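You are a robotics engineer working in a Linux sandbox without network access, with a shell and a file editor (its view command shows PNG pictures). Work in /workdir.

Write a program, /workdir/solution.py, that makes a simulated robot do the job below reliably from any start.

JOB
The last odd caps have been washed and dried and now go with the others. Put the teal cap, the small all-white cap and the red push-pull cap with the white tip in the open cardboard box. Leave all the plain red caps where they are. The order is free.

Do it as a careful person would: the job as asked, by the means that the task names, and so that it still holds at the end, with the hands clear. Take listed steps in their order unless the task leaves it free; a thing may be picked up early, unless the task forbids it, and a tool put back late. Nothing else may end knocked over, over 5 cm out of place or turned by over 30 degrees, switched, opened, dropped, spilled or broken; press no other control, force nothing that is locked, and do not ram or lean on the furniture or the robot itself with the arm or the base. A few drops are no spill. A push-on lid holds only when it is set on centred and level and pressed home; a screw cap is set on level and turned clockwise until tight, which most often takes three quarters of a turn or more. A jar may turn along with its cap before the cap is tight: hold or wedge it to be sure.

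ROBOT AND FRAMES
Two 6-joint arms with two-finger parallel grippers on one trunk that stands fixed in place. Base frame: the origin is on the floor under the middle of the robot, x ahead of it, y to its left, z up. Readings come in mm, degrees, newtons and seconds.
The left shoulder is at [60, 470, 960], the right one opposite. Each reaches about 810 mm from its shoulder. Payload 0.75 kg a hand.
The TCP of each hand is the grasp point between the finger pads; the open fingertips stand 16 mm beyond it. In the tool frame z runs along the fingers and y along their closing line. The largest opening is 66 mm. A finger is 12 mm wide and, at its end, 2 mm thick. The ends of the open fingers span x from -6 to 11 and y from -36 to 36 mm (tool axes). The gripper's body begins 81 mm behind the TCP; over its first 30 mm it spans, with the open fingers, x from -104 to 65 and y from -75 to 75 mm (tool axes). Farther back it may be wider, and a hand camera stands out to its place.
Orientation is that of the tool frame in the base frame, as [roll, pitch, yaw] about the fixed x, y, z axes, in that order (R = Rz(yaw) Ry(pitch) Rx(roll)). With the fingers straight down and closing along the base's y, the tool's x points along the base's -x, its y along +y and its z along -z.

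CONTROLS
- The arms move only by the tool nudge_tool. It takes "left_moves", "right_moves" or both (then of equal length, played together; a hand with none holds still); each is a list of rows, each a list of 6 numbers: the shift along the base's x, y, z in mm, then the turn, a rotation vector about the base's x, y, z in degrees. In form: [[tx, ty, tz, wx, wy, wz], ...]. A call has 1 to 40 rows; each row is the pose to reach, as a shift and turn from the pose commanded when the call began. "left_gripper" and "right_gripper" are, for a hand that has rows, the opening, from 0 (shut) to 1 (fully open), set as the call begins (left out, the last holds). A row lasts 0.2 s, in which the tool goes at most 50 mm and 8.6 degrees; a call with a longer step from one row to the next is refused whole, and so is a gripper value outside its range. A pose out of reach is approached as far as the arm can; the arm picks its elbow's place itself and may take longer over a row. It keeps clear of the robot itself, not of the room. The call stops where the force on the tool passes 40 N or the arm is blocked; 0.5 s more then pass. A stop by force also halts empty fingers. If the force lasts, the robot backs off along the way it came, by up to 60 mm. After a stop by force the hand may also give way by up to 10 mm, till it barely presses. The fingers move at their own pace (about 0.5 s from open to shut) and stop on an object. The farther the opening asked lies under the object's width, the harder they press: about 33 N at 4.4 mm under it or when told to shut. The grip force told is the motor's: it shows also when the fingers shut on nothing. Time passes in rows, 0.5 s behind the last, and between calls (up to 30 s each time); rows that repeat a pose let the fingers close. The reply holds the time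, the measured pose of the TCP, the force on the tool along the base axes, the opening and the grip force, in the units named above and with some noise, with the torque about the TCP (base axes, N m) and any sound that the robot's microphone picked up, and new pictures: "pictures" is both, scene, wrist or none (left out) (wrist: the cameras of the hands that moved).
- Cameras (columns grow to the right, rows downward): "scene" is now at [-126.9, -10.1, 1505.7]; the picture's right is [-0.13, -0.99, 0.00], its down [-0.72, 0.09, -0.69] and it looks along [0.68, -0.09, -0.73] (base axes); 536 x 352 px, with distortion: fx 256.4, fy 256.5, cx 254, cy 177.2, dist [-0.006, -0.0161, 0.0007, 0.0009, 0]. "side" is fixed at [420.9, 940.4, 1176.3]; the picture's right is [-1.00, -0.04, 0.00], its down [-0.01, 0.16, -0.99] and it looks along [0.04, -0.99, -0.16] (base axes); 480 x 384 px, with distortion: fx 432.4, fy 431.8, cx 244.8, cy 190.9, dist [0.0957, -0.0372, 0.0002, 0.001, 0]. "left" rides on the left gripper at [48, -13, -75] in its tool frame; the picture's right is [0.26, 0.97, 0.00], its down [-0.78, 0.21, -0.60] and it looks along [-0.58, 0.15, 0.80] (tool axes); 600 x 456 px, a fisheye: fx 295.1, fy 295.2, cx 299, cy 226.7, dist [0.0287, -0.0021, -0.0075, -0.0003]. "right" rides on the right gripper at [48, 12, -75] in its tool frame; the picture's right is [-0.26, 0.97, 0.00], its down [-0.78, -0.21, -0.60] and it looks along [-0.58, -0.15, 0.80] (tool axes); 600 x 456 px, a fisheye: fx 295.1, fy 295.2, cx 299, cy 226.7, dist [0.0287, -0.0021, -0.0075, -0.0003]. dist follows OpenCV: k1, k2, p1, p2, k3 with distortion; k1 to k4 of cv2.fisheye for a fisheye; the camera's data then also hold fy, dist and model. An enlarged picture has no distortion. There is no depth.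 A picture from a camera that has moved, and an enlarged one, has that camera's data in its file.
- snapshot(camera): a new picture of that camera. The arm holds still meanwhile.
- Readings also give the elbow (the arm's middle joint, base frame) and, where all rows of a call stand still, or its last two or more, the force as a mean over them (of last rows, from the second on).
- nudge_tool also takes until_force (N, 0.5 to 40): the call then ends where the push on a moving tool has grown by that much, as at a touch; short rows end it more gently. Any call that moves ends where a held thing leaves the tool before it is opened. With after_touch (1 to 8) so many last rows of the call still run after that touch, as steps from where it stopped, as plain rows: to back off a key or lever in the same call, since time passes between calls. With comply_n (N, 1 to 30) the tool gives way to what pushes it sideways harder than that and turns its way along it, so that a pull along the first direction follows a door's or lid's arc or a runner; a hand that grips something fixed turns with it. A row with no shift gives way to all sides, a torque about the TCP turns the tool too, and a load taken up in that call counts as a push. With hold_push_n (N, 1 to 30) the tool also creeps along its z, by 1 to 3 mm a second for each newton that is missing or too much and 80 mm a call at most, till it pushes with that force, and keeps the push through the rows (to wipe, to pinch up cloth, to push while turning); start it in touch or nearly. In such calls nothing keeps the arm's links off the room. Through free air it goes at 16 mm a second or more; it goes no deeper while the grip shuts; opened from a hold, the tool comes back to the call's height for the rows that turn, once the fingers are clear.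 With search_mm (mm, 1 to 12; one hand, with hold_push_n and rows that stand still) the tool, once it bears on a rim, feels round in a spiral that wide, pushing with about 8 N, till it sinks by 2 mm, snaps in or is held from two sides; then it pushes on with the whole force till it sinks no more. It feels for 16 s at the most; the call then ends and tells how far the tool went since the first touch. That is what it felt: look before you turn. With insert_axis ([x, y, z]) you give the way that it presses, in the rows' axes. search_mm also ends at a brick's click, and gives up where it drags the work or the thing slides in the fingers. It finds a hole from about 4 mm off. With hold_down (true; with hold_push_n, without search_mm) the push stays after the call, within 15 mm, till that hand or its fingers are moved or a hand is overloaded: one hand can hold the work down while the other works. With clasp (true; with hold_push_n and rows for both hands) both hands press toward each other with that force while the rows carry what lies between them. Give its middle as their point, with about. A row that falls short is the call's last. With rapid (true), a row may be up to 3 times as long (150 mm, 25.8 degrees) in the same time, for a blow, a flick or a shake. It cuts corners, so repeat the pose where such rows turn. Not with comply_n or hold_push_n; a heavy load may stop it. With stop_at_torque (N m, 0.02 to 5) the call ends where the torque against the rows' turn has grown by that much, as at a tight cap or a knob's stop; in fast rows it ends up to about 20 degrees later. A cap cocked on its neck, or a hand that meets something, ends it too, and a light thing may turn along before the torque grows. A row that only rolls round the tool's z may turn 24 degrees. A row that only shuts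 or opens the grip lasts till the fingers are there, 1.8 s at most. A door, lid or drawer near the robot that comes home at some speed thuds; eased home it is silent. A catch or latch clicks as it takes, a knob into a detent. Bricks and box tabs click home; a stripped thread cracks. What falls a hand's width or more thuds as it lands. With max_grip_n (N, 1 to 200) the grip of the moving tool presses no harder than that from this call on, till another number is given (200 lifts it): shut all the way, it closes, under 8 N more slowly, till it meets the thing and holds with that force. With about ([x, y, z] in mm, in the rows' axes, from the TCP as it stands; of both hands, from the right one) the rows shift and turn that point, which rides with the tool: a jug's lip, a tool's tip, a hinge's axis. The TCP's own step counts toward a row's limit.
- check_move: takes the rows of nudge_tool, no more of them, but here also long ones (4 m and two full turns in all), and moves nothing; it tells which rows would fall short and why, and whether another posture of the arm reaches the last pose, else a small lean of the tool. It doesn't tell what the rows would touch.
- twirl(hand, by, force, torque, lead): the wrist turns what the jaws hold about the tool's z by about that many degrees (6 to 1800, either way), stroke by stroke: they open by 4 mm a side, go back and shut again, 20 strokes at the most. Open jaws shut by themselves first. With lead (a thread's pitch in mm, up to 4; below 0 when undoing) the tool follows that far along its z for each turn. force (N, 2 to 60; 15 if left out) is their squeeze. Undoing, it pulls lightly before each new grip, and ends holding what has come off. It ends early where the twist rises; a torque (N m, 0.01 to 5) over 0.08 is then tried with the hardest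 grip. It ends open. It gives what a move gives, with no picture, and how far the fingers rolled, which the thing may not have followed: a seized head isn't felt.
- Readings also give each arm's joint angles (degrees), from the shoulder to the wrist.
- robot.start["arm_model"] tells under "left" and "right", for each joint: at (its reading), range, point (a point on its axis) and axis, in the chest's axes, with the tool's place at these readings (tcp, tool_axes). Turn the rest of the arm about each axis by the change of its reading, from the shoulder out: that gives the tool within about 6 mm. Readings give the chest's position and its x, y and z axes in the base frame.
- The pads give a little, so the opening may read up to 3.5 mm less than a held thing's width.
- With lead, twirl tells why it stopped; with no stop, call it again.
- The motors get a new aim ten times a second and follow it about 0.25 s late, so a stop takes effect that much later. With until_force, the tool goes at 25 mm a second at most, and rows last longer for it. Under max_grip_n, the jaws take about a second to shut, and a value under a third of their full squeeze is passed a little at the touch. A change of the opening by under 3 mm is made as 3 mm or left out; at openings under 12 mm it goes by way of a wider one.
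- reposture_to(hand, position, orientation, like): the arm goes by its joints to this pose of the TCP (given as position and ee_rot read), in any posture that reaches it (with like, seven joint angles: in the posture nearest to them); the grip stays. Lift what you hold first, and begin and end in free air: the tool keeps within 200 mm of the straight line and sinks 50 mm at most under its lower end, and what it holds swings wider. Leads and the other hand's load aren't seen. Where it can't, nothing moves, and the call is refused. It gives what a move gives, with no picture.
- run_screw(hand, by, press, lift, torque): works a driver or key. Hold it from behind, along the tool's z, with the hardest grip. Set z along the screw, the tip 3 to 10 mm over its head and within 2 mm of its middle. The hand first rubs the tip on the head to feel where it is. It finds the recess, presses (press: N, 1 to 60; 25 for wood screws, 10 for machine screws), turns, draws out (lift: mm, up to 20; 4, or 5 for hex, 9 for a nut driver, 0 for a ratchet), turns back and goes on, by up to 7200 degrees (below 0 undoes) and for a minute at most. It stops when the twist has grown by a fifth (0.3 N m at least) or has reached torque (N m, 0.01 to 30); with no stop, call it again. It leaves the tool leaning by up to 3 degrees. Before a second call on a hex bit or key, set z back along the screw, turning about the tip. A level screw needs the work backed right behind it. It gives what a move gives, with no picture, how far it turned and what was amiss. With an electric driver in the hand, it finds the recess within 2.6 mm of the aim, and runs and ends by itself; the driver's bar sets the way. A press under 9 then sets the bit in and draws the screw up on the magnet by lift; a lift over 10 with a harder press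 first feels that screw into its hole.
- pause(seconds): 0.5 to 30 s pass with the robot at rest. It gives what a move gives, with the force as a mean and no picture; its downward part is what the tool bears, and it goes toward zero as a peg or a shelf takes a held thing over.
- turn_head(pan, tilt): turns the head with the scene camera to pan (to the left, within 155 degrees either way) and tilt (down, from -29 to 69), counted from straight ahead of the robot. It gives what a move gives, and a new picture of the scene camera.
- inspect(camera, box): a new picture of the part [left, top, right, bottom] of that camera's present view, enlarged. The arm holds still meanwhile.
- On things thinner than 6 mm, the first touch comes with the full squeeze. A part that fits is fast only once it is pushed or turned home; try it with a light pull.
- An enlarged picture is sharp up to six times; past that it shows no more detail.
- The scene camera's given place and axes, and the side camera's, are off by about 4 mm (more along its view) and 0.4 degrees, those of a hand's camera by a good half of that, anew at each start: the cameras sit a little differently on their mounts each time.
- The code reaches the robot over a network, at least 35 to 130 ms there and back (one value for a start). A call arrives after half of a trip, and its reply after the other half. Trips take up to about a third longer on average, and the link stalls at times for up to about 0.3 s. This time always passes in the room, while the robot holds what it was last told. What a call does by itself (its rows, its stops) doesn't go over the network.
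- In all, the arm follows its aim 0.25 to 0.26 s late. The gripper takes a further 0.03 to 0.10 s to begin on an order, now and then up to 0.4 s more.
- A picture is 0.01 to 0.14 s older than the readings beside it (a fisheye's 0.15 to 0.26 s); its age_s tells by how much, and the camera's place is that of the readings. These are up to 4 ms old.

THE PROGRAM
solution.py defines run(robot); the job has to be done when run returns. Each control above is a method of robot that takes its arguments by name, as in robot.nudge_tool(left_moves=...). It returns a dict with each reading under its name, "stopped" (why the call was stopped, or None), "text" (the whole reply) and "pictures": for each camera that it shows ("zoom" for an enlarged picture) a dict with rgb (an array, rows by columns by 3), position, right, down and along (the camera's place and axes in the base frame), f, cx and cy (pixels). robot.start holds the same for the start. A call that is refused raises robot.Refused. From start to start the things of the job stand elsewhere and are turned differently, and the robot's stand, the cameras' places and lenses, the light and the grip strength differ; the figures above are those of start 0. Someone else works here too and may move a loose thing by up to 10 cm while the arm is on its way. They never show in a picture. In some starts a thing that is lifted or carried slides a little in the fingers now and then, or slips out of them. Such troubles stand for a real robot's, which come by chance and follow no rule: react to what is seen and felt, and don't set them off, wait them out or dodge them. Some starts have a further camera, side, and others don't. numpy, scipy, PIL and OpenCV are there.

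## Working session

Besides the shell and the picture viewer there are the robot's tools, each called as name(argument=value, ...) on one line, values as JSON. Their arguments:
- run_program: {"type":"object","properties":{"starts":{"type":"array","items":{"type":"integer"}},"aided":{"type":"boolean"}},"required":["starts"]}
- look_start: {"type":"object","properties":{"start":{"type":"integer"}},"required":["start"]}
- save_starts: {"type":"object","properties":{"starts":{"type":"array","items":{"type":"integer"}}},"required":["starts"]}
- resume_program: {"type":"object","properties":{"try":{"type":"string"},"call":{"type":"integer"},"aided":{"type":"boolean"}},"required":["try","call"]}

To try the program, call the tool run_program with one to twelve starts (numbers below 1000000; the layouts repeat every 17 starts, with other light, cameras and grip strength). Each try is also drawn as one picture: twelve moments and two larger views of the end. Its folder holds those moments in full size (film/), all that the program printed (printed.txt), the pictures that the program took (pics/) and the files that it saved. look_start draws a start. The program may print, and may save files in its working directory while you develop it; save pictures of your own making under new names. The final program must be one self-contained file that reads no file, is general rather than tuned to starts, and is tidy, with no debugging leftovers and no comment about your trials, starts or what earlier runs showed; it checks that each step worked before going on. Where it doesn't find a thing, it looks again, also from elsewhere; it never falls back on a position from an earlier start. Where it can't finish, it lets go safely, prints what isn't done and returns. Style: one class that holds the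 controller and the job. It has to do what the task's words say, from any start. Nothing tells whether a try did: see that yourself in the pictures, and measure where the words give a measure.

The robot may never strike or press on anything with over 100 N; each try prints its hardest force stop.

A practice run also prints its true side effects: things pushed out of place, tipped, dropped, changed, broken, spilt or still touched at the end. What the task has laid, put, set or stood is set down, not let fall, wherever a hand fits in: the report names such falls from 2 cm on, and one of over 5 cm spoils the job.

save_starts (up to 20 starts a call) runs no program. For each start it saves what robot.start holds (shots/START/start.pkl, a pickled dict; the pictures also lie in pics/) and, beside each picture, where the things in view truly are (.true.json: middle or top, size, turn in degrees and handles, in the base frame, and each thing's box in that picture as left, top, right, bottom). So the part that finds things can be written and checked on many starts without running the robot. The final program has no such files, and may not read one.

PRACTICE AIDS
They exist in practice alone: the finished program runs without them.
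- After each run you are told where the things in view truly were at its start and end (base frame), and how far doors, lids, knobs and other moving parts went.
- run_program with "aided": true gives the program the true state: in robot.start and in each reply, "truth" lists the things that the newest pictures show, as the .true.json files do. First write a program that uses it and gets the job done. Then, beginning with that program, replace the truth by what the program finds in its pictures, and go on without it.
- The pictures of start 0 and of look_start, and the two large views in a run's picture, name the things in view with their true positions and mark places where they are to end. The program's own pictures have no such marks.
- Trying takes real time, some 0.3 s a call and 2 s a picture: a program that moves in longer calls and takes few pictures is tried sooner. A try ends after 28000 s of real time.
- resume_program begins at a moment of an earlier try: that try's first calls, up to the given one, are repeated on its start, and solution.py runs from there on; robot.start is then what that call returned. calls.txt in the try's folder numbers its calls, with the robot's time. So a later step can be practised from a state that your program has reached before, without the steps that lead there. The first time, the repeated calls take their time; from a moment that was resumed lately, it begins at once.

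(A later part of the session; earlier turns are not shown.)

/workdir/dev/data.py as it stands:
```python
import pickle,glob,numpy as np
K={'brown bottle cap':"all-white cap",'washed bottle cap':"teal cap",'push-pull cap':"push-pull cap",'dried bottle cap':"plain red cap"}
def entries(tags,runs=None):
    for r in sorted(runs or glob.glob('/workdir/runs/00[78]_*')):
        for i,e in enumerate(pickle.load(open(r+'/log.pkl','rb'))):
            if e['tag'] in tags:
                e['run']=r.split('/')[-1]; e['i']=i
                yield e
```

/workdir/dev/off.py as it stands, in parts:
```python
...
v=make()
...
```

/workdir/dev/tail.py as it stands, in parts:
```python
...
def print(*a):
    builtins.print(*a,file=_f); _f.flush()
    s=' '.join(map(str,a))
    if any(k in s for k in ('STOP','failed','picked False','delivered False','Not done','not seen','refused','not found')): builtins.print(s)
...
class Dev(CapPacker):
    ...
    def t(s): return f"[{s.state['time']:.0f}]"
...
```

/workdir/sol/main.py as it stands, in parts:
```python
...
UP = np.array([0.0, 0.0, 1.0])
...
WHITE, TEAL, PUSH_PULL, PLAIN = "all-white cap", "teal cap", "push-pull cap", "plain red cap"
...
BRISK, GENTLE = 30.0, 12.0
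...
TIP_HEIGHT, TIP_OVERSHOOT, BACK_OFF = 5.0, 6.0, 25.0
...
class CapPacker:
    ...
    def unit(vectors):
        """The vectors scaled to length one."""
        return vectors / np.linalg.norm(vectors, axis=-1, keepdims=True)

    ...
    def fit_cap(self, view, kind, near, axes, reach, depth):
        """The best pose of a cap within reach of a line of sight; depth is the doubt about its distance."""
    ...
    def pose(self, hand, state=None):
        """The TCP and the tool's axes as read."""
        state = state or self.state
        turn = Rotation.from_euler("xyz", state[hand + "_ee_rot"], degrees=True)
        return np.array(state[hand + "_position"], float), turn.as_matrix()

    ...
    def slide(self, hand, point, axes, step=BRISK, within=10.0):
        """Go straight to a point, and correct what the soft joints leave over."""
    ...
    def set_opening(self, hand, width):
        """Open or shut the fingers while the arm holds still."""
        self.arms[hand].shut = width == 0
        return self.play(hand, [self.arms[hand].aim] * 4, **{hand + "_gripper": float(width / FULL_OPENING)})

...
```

```bash
cd /workdir; sed -n 420,900p sol/main.py; cat dev/tail.py
```

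```text
        at = self.pixels(view, points @ turns + poses[:, None, :3])
        run = self.pixels(view, (points + strokes / 100) @ turns + poses[:, None, :3]) - at
        length = np.linalg.norm(run, axis=-1) + 1e-9
        aside = run[..., ::-1] * [1, -1] * (1.2 * blur / length[..., None])
        image = cv2.GaussianBlur(image, (0, 0), blur)
        return np.average(self.sample(image, at + aside) - self.sample(image, at - aside), 1, length)

    def fit_border(self, view, image, line, poses, rise):
        """Refine the best of these poses of the box; rise is how freely its height may change. Gives pose and match."""
        scale = view.focal / np.linalg.norm(poses[0, :3] - view.eye)
        pose = poses[self.border_match(view, image, 6 * scale, line, poses).argmax()]
        towards = (pose[:3] - view.eye) / (pose[2] - view.eye[2])
        moves = np.array([[1, 0, 0, 0], [0, 1, 0, 0], np.r_[rise * towards, 0], [0, 0, 0, 0.6]])
        for blur in (5, 2):
            step, match = self.climb(
                lambda steps: self.border_match(view, image, max(blur * scale, 1), line, pose + steps @ moves),
                np.zeros(4), np.full(4, blur), rounds=12)
            pose = pose + step @ moves
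        return pose, match

    def guess_box(self, view):
        """The pose of the box that best explains the brownest patch of a whole picture."""
        brown = self.brownness(view)
        patch = cv2.GaussianBlur(brown, (0, 0), view.focal / 14) - cv2.GaussianBlur(brown, (0, 0), view.focal / 5)
        row, column = np.unravel_index(patch.argmax(), patch.shape)
        x, y, table, yaw = np.mgrid[-24:25:3, -24:25:3, 630:841:30, -30:31:10].reshape(4, -1)
        rays = np.c_[np.c_[column + x, row + y] - view.centre, np.full(len(x), view.focal)] @ view.axes
        middles = view.eye + rays * ((table + BOX_HEIGHT / 2 - view.eye[2]) / rays[:, 2])[:, None]
        return self.fit_border(view, brown, BOX_OUTLINE, np.c_[middles[:, :2], table, yaw], 3)[0]

    @staticmethod
    def colour_mask(view, kind):
        """One where the picture has the colour of such a cap's body."""
        if kind not in view.fields:
            red, green, blue = cv2.split(cv2.GaussianBlur(view.rgb, (0, 0), 1.5))
            most, least = np.max([red, green, blue], 0), np.min([red, green, blue], 0)
            if kind == WHITE:
                mask = (least > 0.76 * most) & (most > 0.35 * np.percentile(most, 90))
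            elif kind == TEAL:
                mask = red < 0.78 * np.minimum(green, blue) - 3
            else:
                mask = np.maximum(green, blue) < 0.55 * red - 3
            view.fields[kind] = mask.astype(np.float32)
        return view.fields[kind]

    def coloured(self, view, kind, points):
        """One for each point that is seen in the colour of such a cap's body."""
        pixels = self.pixels(view, points).reshape(-1, 1, 2)
        return self.sample(self.colour_mask(view, kind), pixels).reshape(points.shape[:-1])

    @staticmethod
    def outline(profile, middles, axes, eye, count):
        """The edges that a cap shows to the eye in each pose: its visible rims, then its flanks, as strokes."""
        heights, radii = profile[:, 0] - profile[-1, 0] / 2, profile[:, 1]
        along = ((eye - middles) * axes).sum(1, keepdims=True)
        front = eye - middles - along * axes
        distance = np.linalg.norm(front, axis=1, keepdims=True)
        frames = np.stack([front / distance, np.cross(axes, front / distance), axes], 1)
        normals = np.vstack([[0, -1], np.diff(profile, axis=0) * [1, -1], [0, 1]])
        angles = (np.arange(count) + 0.5) * 2 * np.pi / count
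        cos, sin = np.cos(angles), np.sin(angles)
        points, strokes = [], []
        for i, (height, radius) in enumerate(zip(heights, radii)):
            facing = [out * (distance * cos - radius) + up * (along - height) > 0 for out, up in normals[i:i + 2]]
            seen = facing[0] | facing[1] if np.linalg.det(normals[i:i + 2]) > 0 else facing[0] & facing[1]
            points.append(np.tile(np.c_[radius * cos, radius * sin, np.full(count, height)], (len(seen), 1, 1)))
            strokes.append(seen[..., None] * np.c_[-sin, cos, np.zeros(count)] * radius * 2 * np.pi / count)
        for i, (out, up) in enumerate(normals[1:-1]):
            cos = (out * radii[i] - up * (along - heights[i])) / (out * distance)
            seen = np.abs(cos) < 1
            steps = int(np.hypot(out, up) * count / 80) + 1
            for side in (-1, 1):
                outward = np.stack([cos, side * np.sqrt(seen * (1 - cos ** 2)), np.zeros_like(cos)], -1)
                stroke = np.repeat(out * UP - up * outward, steps, 1) / steps
                points.append(radii[i] * outward + heights[i] * UP + np.cumsum(stroke, 1) - stroke / 2)
                strokes.append(seen[..., None] * stroke)
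        return middles[:, None] + np.concatenate(points, 1) @ frames, np.concatenate(strokes, 1) @ frames

    def cap_match(self, view, kind, middles, axes, blur, count=16):
        """For each pose of a cap, how well its edges match the view; zero where its colour is wrong."""
        profile = PROFILES[kind]
        axes = np.broadcast_to(axes, middles.shape)
        side = 0.8 * profile[0, 1] * self.unit(np.cross(view.eye - middles, axes))
        front = np.cross(axes, side)
        wall = self.body_middle(kind, middles, axes) + [front, 0.6 * front + 0.8 * side, 0.6 * front - 0.8 * side]
        top = middles + axes * (profile[-1, 0] / 2 - 4)
        fits = ((self.coloured(view, kind, wall).mean(0) > 0.6)
                & (self.coloured(view, WHITE if kind == PUSH_PULL else kind, top) > 0.5))
        matches = np.zeros(len(middles))
        if fits.any():
            scale = view.focal / np.linalg.norm(middles.mean(0) - view.eye)
            edges = self.outline(profile, middles[fits], axes[fits], view.eye, count)
            matches[fits] = self.edge_match(view, blur * scale, *edges)
        return matches

    @staticmethod
    def body_middle(kind, middle, axis):
        """The middle of a cap's wide part."""
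        return middle + axis * (PROFILES[kind][1, 0] - PROFILES[kind][-1, 0]) / 2

    @staticmethod
    def rest_height(kind, axis):
        """How high a cap's middle is when it stands or lies."""
        return PROFILES[kind][-1, 0] / 2 if abs(axis[2]) > 0.7 else PROFILES[kind][0, 1]

    def cap_candidates(self, view, kind, spots):
        """The few places over these spots where such a cap most likely stands or lies, the best first."""
        axes = RESTING_AXES if kind == PUSH_PULL else RESTING_AXES[:10]
        middles = np.array([spots + self.rest_height(kind, axis) * UP for axis in axes])
        matches = np.array([self.cap_match(view, kind, places, axis, 1.4, 12) for places, axis in zip(middles, axes)])
        candidates = []
        while len(candidates) < 5 and matches.max() > CANDIDATE_MATCH:
            candidates.append(middles.reshape(-1, 3)[matches.argmax()])
            matches[np.linalg.norm(middles - candidates[-1], axis=-1) < 20] = 0
        return candidates

    def fit_cap(self, view, kind, near, axes, reach, depth):
        """The best pose of a cap within reach of a line of sight; depth is the doubt about its distance."""
        ray = self.unit(near - view.eye)
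        across = self.unit(np.cross(ray, view.axes[1]))
        frame = np.array([across, np.cross(ray, across), ray])
        grid = np.mgrid[-reach:reach + 1:2, -reach:reach + 1:2, 0:1].reshape(3, -1).T @ frame + near
        matches = np.array([self.cap_match(view, kind, grid, axis, 1.2) for axis in axes])
        pose, spot = np.unravel_index(matches.argmax(), matches.shape)
        frame[2] = self.unit(grid[spot] - view.eye) * depth
        side = self.unit(np.cross(axes[pose], ray))
        leans = np.radians(5) * np.array([side, np.cross(axes[pose], side)])

        def place(steps):
            return grid[spot] + steps[..., :3] @ frame, self.unit(axes[pose] + steps[..., 3:] @ leans)

        step = np.zeros(5)
        for blur in (0.9, 0.4):
            step, match = self.climb(
                lambda steps: self.cap_match(view, kind, *place(steps), blur, 36) - 0.015 * (steps[:, 2:] ** 2).sum(1),
                step, np.full(5, 1.2 * blur))
        middle, axis = place(step)
        return SimpleNamespace(kind=kind, middle=middle, axis=axis, match=match)

    def recognise(self, view, kind, near, axes, reach, depth):
        """The cap of this kind near a place, or None. A push-pull cap must not look more like a plain one."""
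        cap = self.fit_cap(view, kind, near, axes, reach, depth)
        if kind == PUSH_PULL and self.fit_cap(view, PLAIN, cap.middle, axes, 10, depth).match > cap.match + 0.14:
            return None
        return cap if cap.match > CAP_MATCH else None

    # Planning

    def box_to_base(self, points):
        """Points of the box's frame in the base frame."""
        return Rotation.from_euler("z", self.box[3], degrees=True).apply(points) + self.box[:3]

    def overhead(self, point):
        """The point raised to where the hand passes over the box."""
        return point + np.maximum(self.box[2] + BOX_HEIGHT + 65 - point[..., 2:], 0) * UP

    @staticmethod
    def outside_walls(points):
        """How far points of the box's frame lie outside its walls; negative within them."""
        distances = []
        for i in range(4):
            corners = np.array([BOX_FOOT[i - 1], BOX_FOOT[i], BOX_RIM[i], BOX_RIM[i - 1]])
            normal = np.cross(corners[2] - corners[0], corners[3] - corners[1])
            distances.append((points - corners.mean(0)) @ normal / np.linalg.norm(normal))
        return np.max(distances, axis=0)

    def clearance(self, hand, joints, opening, caps=()):
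        """For each posture, the gap from hand and forearm to the box, the trunk, the table and these caps."""
        points, axes, elbows = self.poses(hand, joints)
        finger = FINGER_BALLS + [0, opening / 2, 0, 0]
        balls = np.vstack([finger, finger * [1, -1, 1, 1], BODY_BALLS])
        centres = points[:, None] + balls[:, :3] @ axes.transpose(0, 2, 1)
        centres = np.concatenate([centres, np.linspace(centres[:, -1], elbows, 8, axis=1)[:, 1:]], 1)
        radii = np.r_[balls[:, 3] + TILT_ERROR * np.linalg.norm(balls[:, :3], axis=1), np.full(7, FOREARM_RADIUS)]
        local = (centres - self.box[:3]) @ Rotation.from_euler("z", self.box[3], degrees=True).as_matrix()
        wall = self.outside_walls(local)
        beside_wall = np.maximum(np.maximum(wall - 3, -wall - FLAP_WIDTH), 0)
        gaps = [np.hypot(beside_wall, np.maximum(local[..., 2] - BOX_HEIGHT, 0)),
                np.linalg.norm(np.maximum(centres[..., [0, 2]] - TRUNK_CORNER, 0), axis=-1),
                np.where(np.arange(len(radii)) < 2 * len(finger), np.inf, local[..., 2])]
        for cap in caps:
            profile = PROFILES[cap.kind]
            along = np.abs((centres - cap.middle) @ cap.axis) - profile[-1, 0] / 2
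            across = np.linalg.norm(np.cross(centres - cap.middle, cap.axis), axis=-1) - profile[0, 1]
            gaps.append(np.hypot(np.maximum(across, 0), np.maximum(along, 0)))
        return (np.min(gaps, axis=0) - radii).min(1)

    def room(self, hand, points, axes, opening, caps=()):
        """For each pose of the tool, its clearance (minus infinity if out of reach) and its joint angles."""
        joints = self.joints(hand, points, axes)
        reachable = np.all((joints > JOINT_LOW) & (joints < JOINT_HIGH), axis=1)
        room = np.full(len(joints), -np.inf)
        if reachable.any():
            room[reachable] = self.clearance(hand, joints[reachable], opening, caps)
        return room, joints

    def grasp_point(self, cap, axes):
        """Where the TCP goes so that the fingertips reach just past the cap's middle and stay off the table."""
        tip = self.body_middle(cap.kind, cap.middle, cap.axis) + TIP_OVERSHOOT * axes[..., 2]
        table = cap.middle[2] - self.rest_height(cap.kind, cap.axis)
        tip[..., 2] = table + TIP_HEIGHT + TIP_HALF_WIDTH * np.abs(axes[..., 2, 0])
        return tip - axes @ FINGERTIP

    def plan_grasp(self, hand, cap, caps):
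        """The direction from which this hand best takes one of the caps, or None if it has no room."""
        others = [other for other in caps if other is not cap]
        opening = 2 * PROFILES[cap.kind][0, 1] + 20
        azimuth, tilt = np.mgrid[-120:121:7.5, 5:56:5].reshape(2, -1)
        axes = self.tool_axes(azimuth, tilt)
        points = self.grasp_point(cap, axes)
        stops = [(points - back * axes[..., 2], 0) for back in (0, 12, 40, 60)]
        for back, doubt in ((BACK_OFF, 0), (APPROACH[0][0], 12)):
            foot = points - back * axes[..., 2]
            stops += [(point, doubt) for point in np.linspace(foot, self.overhead(foot), 12)]
        room, ease = np.full((2, len(axes)), np.inf)
        for stop, doubt in stops:
            gaps, joints = self.room(hand, stop, axes, opening, others)
            room = np.minimum(room, gaps - doubt)
            ease = np.minimum(ease, -0.1 * np.maximum(55 - joints[:, 2], 0) - 0.03 * np.abs(joints[:, 3])
                              - 0.15 * np.maximum(25 - joints[:, 4], 0))
        merit = np.minimum(room, 20) + ease - 0.15 * np.abs(tilt - 25)
        if abs(cap.axis[2]) < 0.7:
            merit -= 25 * np.abs(axes[..., 1] @ cap.axis)
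        for miss in self.misses_at(cap.kind, cap.middle):
            merit -= 8 * np.exp(-4 * np.square(axes - miss.axes).sum((1, 2)))
        best = np.argmax(np.where(room > -5, merit, -np.inf))
        if room[best] <= -5:
            return None
        return SimpleNamespace(hand=hand, cap=cap, point=points[best], axes=axes[best], opening=opening,
                               merit=merit[best])

    def plan_release(self, hand):
        """A pose at the mouth of the box, low and over floor that is far from the caps inside, or None."""
        coarse = np.all(FLOOR_SPOTS[:, :2] % 9 == 0, axis=1)
        spots = FLOOR_SPOTS[coarse]
        from_wall = -self.outside_walls(spots + 0.8 * BOX_HEIGHT * UP)
        from_red, from_landed = (np.linalg.norm(spots[:, None] - points, axis=-1).min(1, initial=enough)
                                 for points, enough in ((FLOOR_SPOTS[self.floor_red], 75), (self.landed, 40)))
        worth = from_red + 0.6 * from_landed + 0.5 * np.minimum(from_wall, 65) + 20 * self.floor_seen[coarse]
        choice = np.flatnonzero(from_wall > FLAP_WIDTH + 22)
        choice = choice[np.argsort(-worth[choice])[:120]]
        rank, swerve, tilt, height = np.mgrid[:len(choice), -30:31:15, 30:76:7.5, -20:81:10].reshape(4, -1)
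        spot = choice[rank.astype(int)]
        places = self.box_to_base(spots[spot] * [1, 1, 0])
        x, y, _ = (places - self.arms[hand].shoulder).T
        axes = self.tool_axes(np.degrees(np.arctan2(y, x)) + swerve, tilt)
        points = places + np.outer(BOX_HEIGHT + height, UP) - axes @ (FINGERTIP - TIP_OVERSHOOT * UP)
        room, _ = self.room(hand, points, axes, RELEASE_OPENING)
        room_above, joints = self.room(hand, self.overhead(points), axes, RELEASE_OPENING)
        room = np.minimum(room, room_above)
        merit = worth[spot] + 0.6 * np.minimum(room, 28) - 0.4 * height - 1.5 * np.maximum(38 - joints[:, 2], 0)
        best = np.argmax(np.where(room > 20, merit, -np.inf))
        return SimpleNamespace(point=points[best], axes=axes[best], merit=merit[best]) if room[best] > 20 else None

    def plan_lookout(self, hand):
        """A pose with the hand turned over, so that its camera looks down into the box, or None."""
        middle = self.box_to_base(BOX_RIM.mean(0))
        towards = self.unit((middle - self.arms[hand].shoulder) * [1, 1, 0])
        back, tilt, height = np.mgrid[0:121:10, 40:76:5, 70:131:15].reshape(3, -1)
        axes = self.tool_axes(np.degrees(np.arctan2(towards[1], towards[0])), tilt, -160 * HANDS[hand])
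        points = middle - np.outer(back, towards) + np.outer(height, UP)
        room, joints = self.room(hand, points, axes, FULL_OPENING)
        merit = -back - 1.5 * tilt - 0.2 * height - 2 * np.maximum(35 - joints[:, 2], 0)
        best = np.argmax(np.where(room > 35, merit, -np.inf))
        return (points[best], axes[best]) if room[best] > 35 else None

    # Kinematics

    @staticmethod
    def tool_axes(azimuth, tilt, roll=0.0):
        """The tool's axes with the fingers tilted from straight down toward the azimuth."""
        angles = np.stack(np.broadcast_arrays(azimuth, 180.0 - np.asarray(tilt), roll), -1)
        return Rotation.from_euler("ZYZ", angles, degrees=True).as_matrix()

    def joints(self, hand, points, axes):
        """The joint angles, elbow up, for poses of the tool."""
        arm = self.arms[hand]
        points = np.reshape(points, (-1, 3))
        axes = np.broadcast_to(axes, (len(points), 3, 3))
        x, y, up = (points - arm.tool * axes[:, :, 2] - arm.shoulder).T
        out = np.hypot(x, y)
        span = np.hypot(out, up)
        cosine = (arm.upper ** 2 + span ** 2 - arm.fore ** 2) / (2 * arm.upper * span)
        upper = np.arctan2(up, out) + np.arccos(np.clip(cosine, -1, 1))
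        fore = np.arctan2(up - arm.upper * np.sin(upper), out - arm.upper * np.cos(upper))
        yaw = np.arctan2(y, x)
        forearm = Rotation.from_euler("ZY", np.c_[yaw, -fore])
        wrist = (forearm.inv() * Rotation.from_matrix(axes @ FOREARM_TO_TOOL.T)).as_euler("XYX")
        return np.degrees(np.c_[yaw, np.pi / 2 - upper, upper - fore, wrist])

    def poses(self, hand, joints):
        """The TCPs, tool axes and elbows for rows of joint angles."""
        arm = self.arms[hand]
        angles = np.radians(np.reshape(joints, (-1, 6)))
        yaw, upper = angles[:, 0], np.pi / 2 - angles[:, 1]
        forearm = Rotation.from_euler("ZY", np.c_[yaw, angles[:, 2] - upper])
        elbows = arm.shoulder + Rotation.from_euler("ZY", np.c_[yaw, -upper]).apply([arm.upper, 0, 0])
        axes = (forearm * Rotation.from_euler("XYX", angles[:, 3:])).as_matrix() @ FOREARM_TO_TOOL
        return elbows + forearm.apply([arm.fore, 0, 0]) + arm.tool * axes[:, :, 2], axes, elbows

    def pose(self, hand, state=None):
        """The TCP and the tool's axes as read."""
        state = state or self.state
        turn = Rotation.from_euler("xyz", state[hand + "_ee_rot"], degrees=True)
        return np.array(state[hand + "_position"], float), turn.as_matrix()

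    def posture(self, hand):
        """The joint angles that belong to the present pose."""
        return self.joints(hand, *self.pose(hand))[0]

    # Motion. Each move tells whether it arrived.

    def park(self, hand):
        """Take the hand out of the way, in front of its shoulder."""
        home = self.arms[hand].shoulder + HOME
        for _ in range(3):
            if np.linalg.norm(self.pose(hand)[0] - home) < 50:
                return
            if self.rise(hand):
                self.swing(hand, home, self.tool_axes(0, 0))

    def rise(self, hand):
        """Lift the hand above the box. From the table it first backs off along its fingers."""
        point, axes = self.pose(hand)
        if point[2] < self.box[2] + 50:
            point = point - BACK_OFF * axes[:, 2]
            if not self.slide(hand, point, axes, GENTLE):
                return False
        return self.slide(hand, self.overhead(point), axes)

    def swing(self, hand, point, axes):
        """Go to a pose by the joints, raising the shoulder on the way as far as the box asks."""
        start, end = self.posture(hand), self.joints(hand, point, axes)[0]
        count = int(np.abs(end - start).max() / 2) + 3
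        arch = np.outer(np.sin(np.linspace(0, np.pi, count)), [0, -1, 0, 0, 0, 0])
        paths = [np.linspace(start, end, count) + lift * arch for lift in (0, 3, 6, 10, 15, 20, 28)]
        rooms = [self.clearance(hand, path, FULL_OPENING) for path in paths]
        enough = min(45, rooms[0][0], rooms[0][-1]) - 3
        path = paths[np.argmax([min(room.min(), enough) for room in rooms])]
        return self.follow(hand, path[1:], BRISK) and self.slide(hand, point, axes)

    def slide(self, hand, point, axes, step=BRISK, within=10.0):
        """Go straight to a point, and correct what the soft joints leave over."""
        for _ in range(4):
            start = self.pose(hand)[0]
            distance = np.linalg.norm(point - start)
            if distance < within:
                return True
            line = np.linspace(start, point, int(distance / 15) + 2)[1:]
            if not self.follow(hand, self.joints(hand, line, axes), step):
                return False
        return np.linalg.norm(point - self.pose(hand)[0]) < 3 * within

    def follow(self, hand, path, step):
        """Follow a path of joint angles, aiming ahead of it by the arm's sag and by each joint's friction."""
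        arm = self.arms[hand]
        path = self.resample(hand, np.vstack([self.posture(hand), path]), step)
        sag = arm.aim - path[0] - arm.heading * JOINT_LAG
        aims, farthest = [arm.aim], path[0]
        for joints in path[1:]:
            moved = joints - farthest
            arm.heading = np.where(np.abs(moved) > 0.1, np.sign(moved), arm.heading)
            farthest = np.where(moved * arm.heading > 0, joints, farthest)
            aim = joints + sag + arm.heading * JOINT_LAG
            parts = int(self.row_counts(hand, [aims[-1], aim], 46.0)[0]) + 1
            aims += list(np.linspace(aims[-1], aim, parts + 1)[1:])
        aims = aims[1:] + aims[-1:]
        return all(self.play(hand, aims[first:first + 40]) for first in range(0, len(aims), 40))

    def row_counts(self, hand, path, step):
        """How many rows of this step each piece of a path takes."""
        points, axes, _ = self.poses(hand, path)
        turns = Rotation.from_matrix(axes[1:] @ axes[:-1].transpose(0, 2, 1)).magnitude()
        shifts = np.linalg.norm(np.diff(points, axis=0), axis=1)
        return np.maximum(shifts / step, np.degrees(turns) / min(step / 4, 8.0))

    def resample(self, hand, path, step):
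        """The path in rows that ease in and out."""
        along = np.r_[0, np.cumsum(self.row_counts(hand, path, step) + 1e-6)]
        count = int(along[-1] * 1.2) + 2
        speed = np.minimum(np.minimum(np.arange(1, count + 1), np.arange(count, 0, -1)), 3)
        marks = np.r_[0, np.cumsum(speed)] / speed.sum() * along[-1]
        return np.stack([np.interp(marks, along, column) for column in path.T], 1)

    def set_opening(self, hand, width):
        """Open or shut the fingers while the arm holds still."""
        self.arms[hand].shut = width == 0
        return self.play(hand, [self.arms[hand].aim] * 4, **{hand + "_gripper": float(width / FULL_OPENING)})

    def play(self, hand, aims, **options):
        """Send rows of joint angles as one call."""
        points, axes, _ = self.poses(hand, [self.arms[hand].aim, *aims])
        turns = Rotation.from_matrix(axes[1:] @ axes[0].T).as_rotvec(degrees=True)
        rows = np.c_[points[1:] - points[0], turns].tolist()
        self.state = self.robot.nudge_tool(**{hand + "_moves": rows}, **options)
        self.arms[hand].aim = aims[-1]
        if self.state["stopped"]:
            self.reset_aim(hand)
        return not self.state["stopped"]

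    def reset_aim(self, hand):
        """Take the present pose as the commanded one, as it is at the start and after a stop."""
        self.arms[hand].aim, self.arms[hand].heading = self.posture(hand), np.zeros(6)


def run(robot):
    """Do the job with this robot."""
    CapPacker(robot).run()


import pickle, time, builtins
_f=open('full.txt','w')
def print(*a):
    builtins.print(*a,file=_f); _f.flush()
    s=' '.join(map(str,a))
    if any(k in s for k in ('STOP','failed','picked False','delivered False','Not done','not seen','refused','not found')): builtins.print(s)
np.set_printoptions(precision=1, suppress=True, linewidth=190)
def angles(R): return round(np.degrees(np.arctan2(R[1,2],R[0,2]))), round(np.degrees(np.arccos(-R[2,2])))
class Dev(CapPacker):
    log = []
    def t(s): return f"[{s.state['time']:.0f}]"
    def enlarge(s, camera, point, radius):
        view = super().enlarge(camera, point, radius)
        view.rec = dict(cam=camera, radius=radius, rgb=view.rgb.astype(np.uint8), eye=view.eye.copy(), axes=view.axes.copy(), focal=view.focal, centre=view.centre, fits=[], box=None if s.box is None else s.box.copy(),
                        state={k: v for k, v in s.state.items() if k not in ('pictures', 'arm_model')})
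        s.log.append(view.rec); return view
    def recognise(s, view, kind, near, axes, reach, depth):
        got = super().recognise(view, kind, near, axes, reach, depth)
        cap = got or s.fit_cap(view, kind, near, axes, reach, depth)
        view.rec['fits'].append(dict(kind=kind, middle=cap.middle.copy(), axis=cap.axis, match=cap.match, ok=bool(got), eye=view.eye.copy(), axes=view.axes.copy(), near=near.copy()))
        if view.rec['radius'] == 52:
            R = s.pose(view.rec['cam'])[1]
            print(f'    sight reach {reach} match {cap.match:.2f} ok={bool(got)} d(tool)', (cap.middle - near) @ R, 'axis', (cap.axis * 57.3).round(), 'mount', (view.rec['eye'] - view.eye) @ R)
        else:
            print(f'    {view.rec["cam"]} {kind} {cap.middle} match {cap.match:.2f} z{cap.axis[2]:.1f} ok={bool(got)}')
        return got
    def measure_box(s, poses, rise):
        b, m = super().measure_box(poses, rise); print(s.t(), 'box', b, round(m, 3)); return b, m
    def pick(s, g):
        print(s.t(), 'PICK', g.cap.kind, g.cap.middle, g.hand, angles(g.axes), round(g.merit, 1))
        ok = super().pick(g); print(s.t(), '  picked', ok, 'gap', s.state[g.hand + '_finger_gap'], 'err', s.pose(g.hand)[0] - g.point, 'F', np.array(s.state[g.hand + '_ft_force'])); return ok
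    def deliver(s, g):
        ok = super().deliver(g); print(s.t(), '  delivered', ok, s.pose(g.hand)[0] - s.box[:3], angles(s.pose(g.hand)[1]), s.state.get('heard')); return ok
    def look_inside(s, hand):
        print(s.t(), 'look inside', hand); super().look_inside(hand); print('    packed', s.packed)
    def play(s, hand, aims, **o):
        ok = super().play(hand, aims, **o); F = np.linalg.norm(s.state[hand + '_ft_force'])
        if not ok or F > 33: print(s.t(), '  STOP' if not ok else '  high force', round(F), s.state['stopped'], s.pose(hand)[0], s.state[hand + '_finger_gap'], s.state.get('heard'))
        return ok
    def slide(s, hand, point, axes, step=BRISK, within=10.0):
        ok = super().slide(hand, point, axes, step, within)
        if not ok: print(s.t(), '  slide failed', s.pose(hand)[0] - point, within)
        return ok
def run(robot):
    d = Dev(robot)
    try:
        d.run()
    finally: pickle.dump(d.log, open('log.pkl', 'wb'))
```

```bash
cd /workdir; ls runs | tail -20; cat dev/ana.py; cat dev/off.py; cat dev/ed.py
```

```text
008_start16
008_start2
008_start5
008_start6
008_start7
008_start8
009_start0
009_start1
010_start10
010_start100
010_start101
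010_start102
010_start103
010_start104
010_start12
010_start13
010_start14
010_start2
010_start6
010_start9
import sys,pickle,glob,re,numpy as np,collections
np.set_printoptions(precision=1,suppress=True,linewidth=190)
runs=sorted(r for a in sys.argv[1:] for r in glob.glob(f'/workdir/runs/{a}_*'))
D=collections.defaultdict(list)
for r in runs:
    L=open(r+'/full.txt').read().split('\n'); kind=None
    for i,l in enumerate(L):
        m=re.search(r'PICK (\S+)',l)
        if m: kind=m[1]; p=i
        m=re.search(r'sight reach (\d+) match (\S+) ok=(\w+) d\(tool\) \[(.*?)\]',l)
        if m and m[3]=='True': D['match',kind,int(m[1])].append(float(m[2])); D['d',int(m[1])].append(np.abs(np.array(m[4].split(),float)))
        m=re.search(r'picked True gap (\S+) err \[(.*?)\]',l)
        if m: D['gap',kind].append(float(m[1])); D['err',0].append(np.abs(np.array(m[2].split(),float)))
        m=re.search(r'\] box \[.*\] (\S+)',l)
        if m: D['box',0].append(float(m[1]))
        if 'picked False' in l or 'delivered False' in l: print(r.split('/')[-1]); print('\n'.join(L[p:i+7])); print()
        if 'high force' in l or 'STOP' in l: print(r.split('/')[-1],l)
for k in sorted(D,key=str): print(k,len(D[k]),np.percentile(D[k],[0,10,50,90,100],axis=0).round(2).tolist())
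import sys,time,os,json,pickle; sys.path.insert(0,'/workdir/dev'); sys.path.insert(0,'/workdir/sol')
from data import *; from mont import mont; from main import *
np.set_printoptions(precision=1,suppress=True,linewidth=190)
def make(s=0):
    d=pickle.load(open(f'/workdir/shots/{s}/start.pkl','rb'))
    return CapPacker(SimpleNamespace(start=d))
v=make()
def draw(view,img,points,strokes,col=(0,255,0),k=1):
    for p,s in zip(points,strokes):
        if np.abs(s).sum()>0:
            a,b=(v.pixels(view,np.array([p-s*.3,p+s*.3]))+.5)*k-.5
            cv2.line(img,tuple(np.round(a*16).astype(int)),tuple(np.round(b*16).astype(int)),col,1,cv2.LINE_AA,4)
def drawcap(view,img,cap,col=(0,255,0),k=1):
    P,S=v.outline(PROFILES[cap.kind],cap.middle[None],cap.axis[None],view.eye,24); draw(view,img,P[0],S[0],col,k)
def tbox(truth):
    b=[t for t in truth if t['name']=='cardboard box'][0]; return np.r_[b['centre'][:2],720,b['yaw']%360-180]
class Ed:
    def __init__(s,path='/workdir/sol/main.py'): s.path=path; s.t=open(path).read()
    def rep(s,a,b):
        assert s.t.count(a)==1,(s.t.count(a),a)
        s.t=s.t.replace(a,b)
    def fn(s,name,new):
        """replace a whole method"""
        import re
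        m=re.search(r'(    @staticmethod\n)?    def %s\(.*?(?=\n\n    (def |@|#)|\n\n\n)'%name,s.t,re.S); assert m,name
        s.t=s.t[:m.start()]+new.strip('\n')+s.t[m.end():]
    def save(s): open(s.path,'w').write(s.t)
```

```bash
cd /workdir; d=$(ls -d runs/010*13* | head -1); echo $d; ls $d; cat $d/full.txt | head -80
```

```text
runs/010_start13
calls.txt
film
film.png
full.txt
log.pkl
pics
printed.txt
solution.py
[4] box [600.2  60.  716.1   0.1] 0.157
[4] look inside left
    left push-pull cap [ 71.6 -22.9  14.7] match 0.36 z0.0 ok=False
    left push-pull cap [ 68.3 -62.8  16.8] match 0.37 z0.1 ok=False
    left push-pull cap [  68.4 -105.7   17.3] match 0.43 z-0.0 ok=False
    left all-white cap [48.1 -8.9 15.5] match 0.47 z0.1 ok=False
    left all-white cap [  81.1 -103.6   18.7] match 0.42 z0.0 ok=False
    packed set()
[21] box [600.4  60.1 716.1  -0. ] 0.163
    scene push-pull cap [391.7 -43.8 735.2] match 0.75 z1.0 ok=True
    scene plain red cap [ 479.9 -213.9  725.8] match 0.86 z1.0 ok=True
    scene teal cap [444.    7.1 726.3] match 0.86 z1.0 ok=True
    scene all-white cap [430.4 146.1 722.8] match 0.68 z1.0 ok=True
[21] PICK all-white cap [429.4 145.9 724.1] left (22, 30) 17.9
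[33] box [600.   59.6 716.1   0.2] 0.136
    sight reach 36 match 0.61 ok=True d(tool) [ 11.  -12.9  -4.4] axis [-0.  1. 57.] mount [ 2.  -0.9 -0.1]
    sight reach 10 match 0.59 ok=True d(tool) [-1.5  2.1 -0.2] axis [ 1.  0. 57.] mount [ 2.2 -0.9 -0.6]
    sight reach 4 match 0.53 ok=True d(tool) [-0.2  1.5  0.6] axis [ 3.  3. 57.] mount [ 2.1 -1.1 -0.5]
[44]   picked True gap 22.4 err [ 2.  -1.3  0.5] F [-9.4 12.5  5.8]
[53] box [600.3  60.  716.1  -0.1] 0.147
[58]   delivered True [ -5.1  62.5 329.8] (-18, 45) thud
[58] look inside left
    left push-pull cap [ 69.6 -78.9  15.5] match 0.39 z-0.0 ok=False
    left push-pull cap [ 68.6 -21.4  17.8] match 0.40 z-0.0 ok=False
    left push-pull cap [-38.4 -26.2  14.7] match 0.45 z0.0 ok=False
    left all-white cap [10.2 63.2 11.6] match 0.89 z1.0 ok=True
    packed {'all-white cap'}
[74] box [600.4  60.  716.1  -0. ] 0.162
    scene push-pull cap [391.7 -43.7 735.1] match 0.74 z1.0 ok=True
    scene plain red cap [ 479.7 -213.8  726.2] match 0.87 z1.0 ok=True
    scene teal cap [444.    7.1 726.2] match 0.86 z1.0 ok=True
[74] PICK push-pull cap [391.5 -43.7 735.5] left (-60, 30) 17.4
[85] box [600.5  59.9 716.1  -0.1] 0.118
    sight reach 36 match 0.70 ok=True d(tool) [-16.6  -9.   -2.5] axis [-3.  3. 57.] mount [ 0.9 -0.4  0.1]
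    sight reach 10 match 0.79 ok=True d(tool) [ 2.3 -0.3  0.2] axis [-2.  2. 57.] mount [ 0.5 -0.6  0.5]
    sight reach 4 match 0.80 ok=True d(tool) [0.7 0.4 0.6] axis [-1.  2. 57.] mount [ 1.2 -0.3  0.4]
[97]   picked True gap 26.5 err [-0.7 -0.1 -0.9] F [-10.1  17.6   5.3]
[107] box [600.3  59.8 716.1  -0.3] 0.159
[111]   delivered True [ 48.5  75.2 333.9] (-30, 52) thud
[111] look inside left
    left push-pull cap [ 69.5 -79.4  14.3] match 0.37 z-0.0 ok=False
    left push-pull cap [ 70.9 -22.1  15.3] match 0.43 z-0.0 ok=False
    left push-pull cap [18.6 -1.3 18.2] match 0.52 z0.1 ok=False
    left push-pull cap [-15.4 -58.8  13.1] match 0.35 z0.1 ok=False
    left all-white cap [10.4 63.1 11.5] match 0.89 z1.0 ok=True
    packed {'all-white cap'}
[129] box [600.3  60.  716.1  -0.1] 0.163
    scene push-pull cap [ 486.3 -216.1  727.4] match 0.43 z0.1 ok=False
    scene plain red cap [ 479.8 -213.9  725.9] match 0.87 z1.0 ok=True
    scene teal cap [443.9   7.1 726.3] match 0.86 z1.0 ok=True
[129] PICK teal cap [444.3   7.1 725.8] left (-15, 40) 16.0
[140] box [600.4  60.1 716.1  -0. ] 0.135
    sight reach 36 match 0.84 ok=True d(tool) [  4.4 -19.4  -7.6] axis [-1.  1. 57.] mount [ 1.6 -0.8  0.7]
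    sight reach 10 match 0.00 ok=False d(tool) [-6.5 12.1 -3.5] axis [-1.  1. 57.] mount [ 1.3 -1.   0.6]
[146]   picked False gap 45.1 err [-21.3   7.3  23.6] F [-7.1 17.6  6.1]
[158] box [600.3  60.  716.1  -0.1] 0.164
    scene push-pull cap [ 482.1 -206.4  725.6] match 0.45 z-0.0 ok=False
    scene plain red cap [ 480.8 -214.   724.3] match 0.81 z0.0 ok=True
    scene teal cap [430.8 -89.8 725.1] match 0.86 z1.0 ok=True
[158] PICK teal cap [430.2 -89.8 725.8] left (-53, 40) 14.9
[169] box [600.3  60.2 716.1  -0.1] 0.11
    sight reach 36 match 0.83 ok=True d(tool) [-17.1 -13.4  -1.1] axis [-3.  4. 57.] mount [ 1.2 -0.6  0.7]
    sight reach 10 match 0.84 ok=True d(tool) [ 2.8  1.1 -0.8] axis [-3.  4. 57.] mount [ 1.5 -0.6 -0.6]
    sight reach 4 match 0.82 ok=True d(tool) [ 0.7  0.7 -0.6] axis [-3.  3. 57.] mount [ 0.9 -0.5  1. ]
[181]   picked True gap 23.5 err [-0.6  1.2 -0.3] F [-11.8  19.8   6.1]
[190] box [600.   60.2 716.1   0.1] 0.151
[194]   delivered True [-33.1  84.6 333.4] (-33, 53) thud
[194] look inside left
    left push-pull cap [-38.3 -26.7  14.7] match 0.46 z-0.0 ok=False
    left push-pull cap [18.8 -2.1 18.8] match 0.53 z0.1 ok=False
    left push-pull cap [ 70.3 -21.8  16.5] match 0.43 z-0.0 ok=False
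    left teal cap [-19.1  69.   14.8] match 0.65 z1.0 ok=True
    left all-white cap [13.  61.4 11.8] match 0.89 z1.0 ok=True
    packed {'teal cap', 'all-white cap'}
[211] box [600.3  60.2 716.1  -0. ] 0.164
    scene push-pull cap [ 482.1 -206.5  725. ] match 0.45 z-0.0 ok=False
    scene plain red cap [ 480.1 -213.9  726. ] match 0.86 z1.0 ok=True
[211] look inside left
    left push-pull cap [ 69.9 -21.9  16.4] match 0.46 z-0.0 ok=False
    left push-pull cap [ 69.8 -79.1  15.1] match 0.39 z-0.0 ok=False
```

```bash
cd /workdir; tail -n +80 runs/010_start13/full.txt; cat runs/010_start13/printed.txt; ls runs/010_start13/pics | head -50; cat runs/010_start13/calls.txt | head -40
```

```text
    left push-pull cap [ 69.8 -79.1  15.1] match 0.39 z-0.0 ok=False
    left push-pull cap [18.6 -1.7 18.6] match 0.56 z0.1 ok=False
    left teal cap [-15.   66.2  19.6] match 0.53 z-0.0 ok=True
    left all-white cap [12.6 61.6 11.5] match 0.89 z1.0 ok=True
    packed {'teal cap', 'all-white cap'}
[228] look inside right
    right push-pull cap [18.8 -1.9 18.5] match 0.63 z0.1 ok=True
    right teal cap [-20.2  69.2  14.3] match 0.57 z1.0 ok=True
    right all-white cap [13.  60.7 12.6] match 0.72 z1.0 ok=True
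    packed {'push-pull cap', 'teal cap', 'all-white cap'}
The push-pull cap is in the box.
The teal cap is in the box.
The all-white cap is in the box.
[146]   picked False gap 45.1 err [-21.3   7.3  23.6] F [-7.1 17.6  6.1]
000_left.json
000_left.png
000_right.json
000_right.png
000_scene.json
000_scene.png
000_side.json
000_side.png
002_zoom.json
002_zoom.png
008_zoom.json
008_zoom.png
012_zoom.json
012_zoom.png
013_zoom.json
013_zoom.png
014_zoom.json
014_zoom.png
015_zoom.json
015_zoom.png
016_zoom.json
016_zoom.png
017_zoom.json
017_zoom.png
023_zoom.json
023_zoom.png
025_zoom.json
025_zoom.png
028_zoom.json
028_zoom.png
030_zoom.json
030_zoom.png
038_zoom.json
038_zoom.png
047_zoom.json
047_zoom.png
050_zoom.json
050_zoom.png
051_zoom.json
051_zoom.png
052_zoom.json
052_zoom.png
053_zoom.json
053_zoom.png
054_zoom.json
054_zoom.png
059_zoom.json
059_zoom.png
061_zoom.json
061_zoom.png
1 4.3 s nudge_tool
2 4.4 s inspect
3 5.8 s nudge_tool
4 11.5 s nudge_tool
5 12.7 s nudge_tool
6 12.8 s inspect
7 19.9 s nudge_tool
8 21.3 s nudge_tool
9 21.4 s inspect
10 21.6 s inspect
11 21.9 s inspect
12 22.3 s inspect
13 22.6 s inspect
14 23.8 s inspect
15 27.5 s nudge_tool
16 31.7 s nudge_tool
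17 33.0 s nudge_tool
18 33.1 s inspect
19 36.4 s nudge_tool
20 36.5 s inspect
21 38.9 s nudge_tool
22 39.0 s inspect
23 40.9 s nudge_tool
24 41.0 s inspect
25 42.7 s nudge_tool
26 44.3 s nudge_tool
27 46.9 s nudge_tool
28 50.5 s nudge_tool
29 53.1 s nudge_tool
30 53.2 s inspect
31 54.9 s nudge_tool
32 56.2 s nudge_tool
33 57.8 s nudge_tool
34 59.2 s nudge_tool
35 60.8 s nudge_tool
36 66.7 s nudge_tool
37 66.8 s inspect
38 73.6 s nudge_tool
39 73.7 s inspect
40 73.9 s inspect
```

View /workdir/runs/010_start13/film.png

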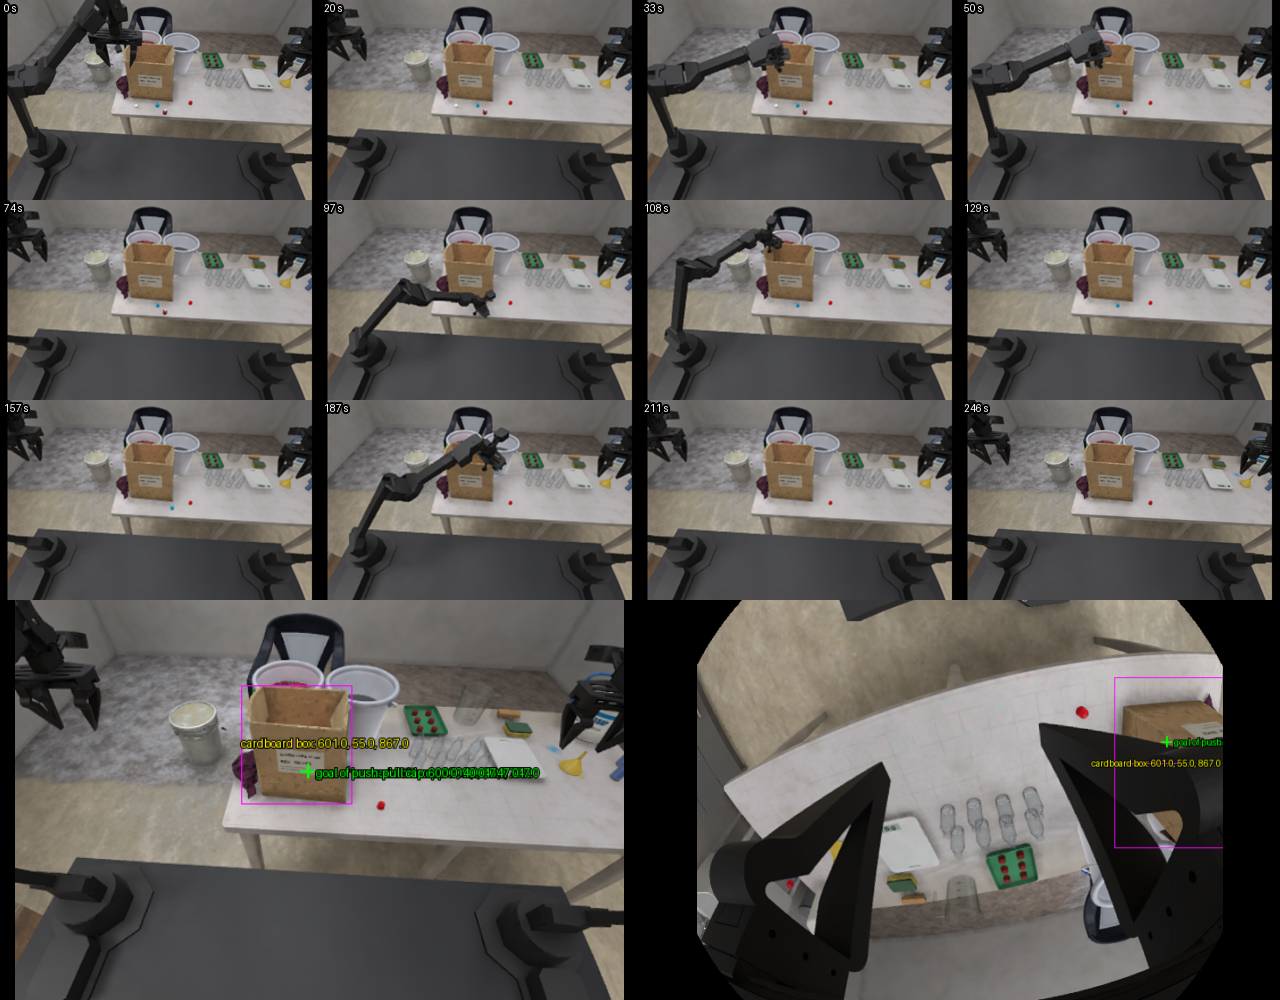

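```bash
cd /workdir; cat > dev/tail_slip.py <<'EOF'

class Slip(Dev):
    dropped = set()
    def deliver(s, g):
        if g.cap.kind not in s.dropped:
            s.dropped.add(g.cap.kind)
            rng = np.random.default_rng(int(abs(g.point[0] * 1000)))
            point, axes = s.pose(g.hand)
            point = point - BACK_OFF * axes[:, 2]
            s.slide(g.hand, point, axes, GENTLE)
            h = rng.uniform(10, 130)
            s.slide(g.hand, point + h * UP, axes)
            s.set_opening(g.hand, 40); s.set_opening(g.hand, 0)
            print(s.t(), '  failed on purpose: slip at', round(h), g.cap.kind)
        return super().deliver(g)
def run(robot):
    d = Slip(robot)
    try:
        d.run()
    finally: pickle.dump(d.log, open('log.pkl', 'wb'))
EOF
cat sol/main.py dev/tail.py dev/tail_slip.py > solution.py
cat > dev/t21.py <<'EOF'
# false matches of the hand camera's looks: fit beside the true cap
from off import *
import glob,collections
D=collections.defaultdict(list)
rng=np.random.default_rng(0)
for r in sorted(glob.glob('/workdir/runs/010_*')):
    for rec in pickle.load(open(r+'/log.pkl','rb')):
        if rec['radius']!=52: continue
        for f in rec['fits']:
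            if f['kind']!=WHITE: continue
            view=SimpleNamespace(rgb=rec['rgb'].astype(np.float32),eye=f['eye'],axes=f['axes'],focal=rec['focal'],centre=rec['centre'],fields={})
            d=np.linalg.norm(f['middle']-view.eye)
            stage=36 if d>150 else 10 if d>115 else 4
            D['true',stage].append(f['match'])
            for k in range(3):
                a=rng.uniform(0,6.28); near=f['middle']+rng.uniform(25,45)*np.array([np.cos(a),np.sin(a),0])
                c=v.fit_cap(view,WHITE,near,[UP],min(stage,10),min(stage,10)/2)
                if np.linalg.norm(np.cross(c.middle-f['middle'],v.unit(f['middle']-view.eye)))>8: D['false',stage].append(c.match)
for k in sorted(D): print(k,len(D[k]),np.percentile(D[k],[0,10,50,90,100]).round(2).tolist())
EOF
cd dev; python t21.py
```

```text
('false', 4) 36 [0.0, 0.06, 0.2, 0.27, 0.33]
('false', 10) 36 [0.09, 0.1, 0.17, 0.28, 0.31]
('false', 36) 36 [0.06, 0.08, 0.11, 0.22, 0.28]
('true', 4) 12 [0.51, 0.54, 0.61, 0.67, 0.71]
('true', 10) 12 [0.58, 0.6, 0.65, 0.69, 0.69]
('true', 36) 12 [0.58, 0.62, 0.64, 0.68, 0.7]
```

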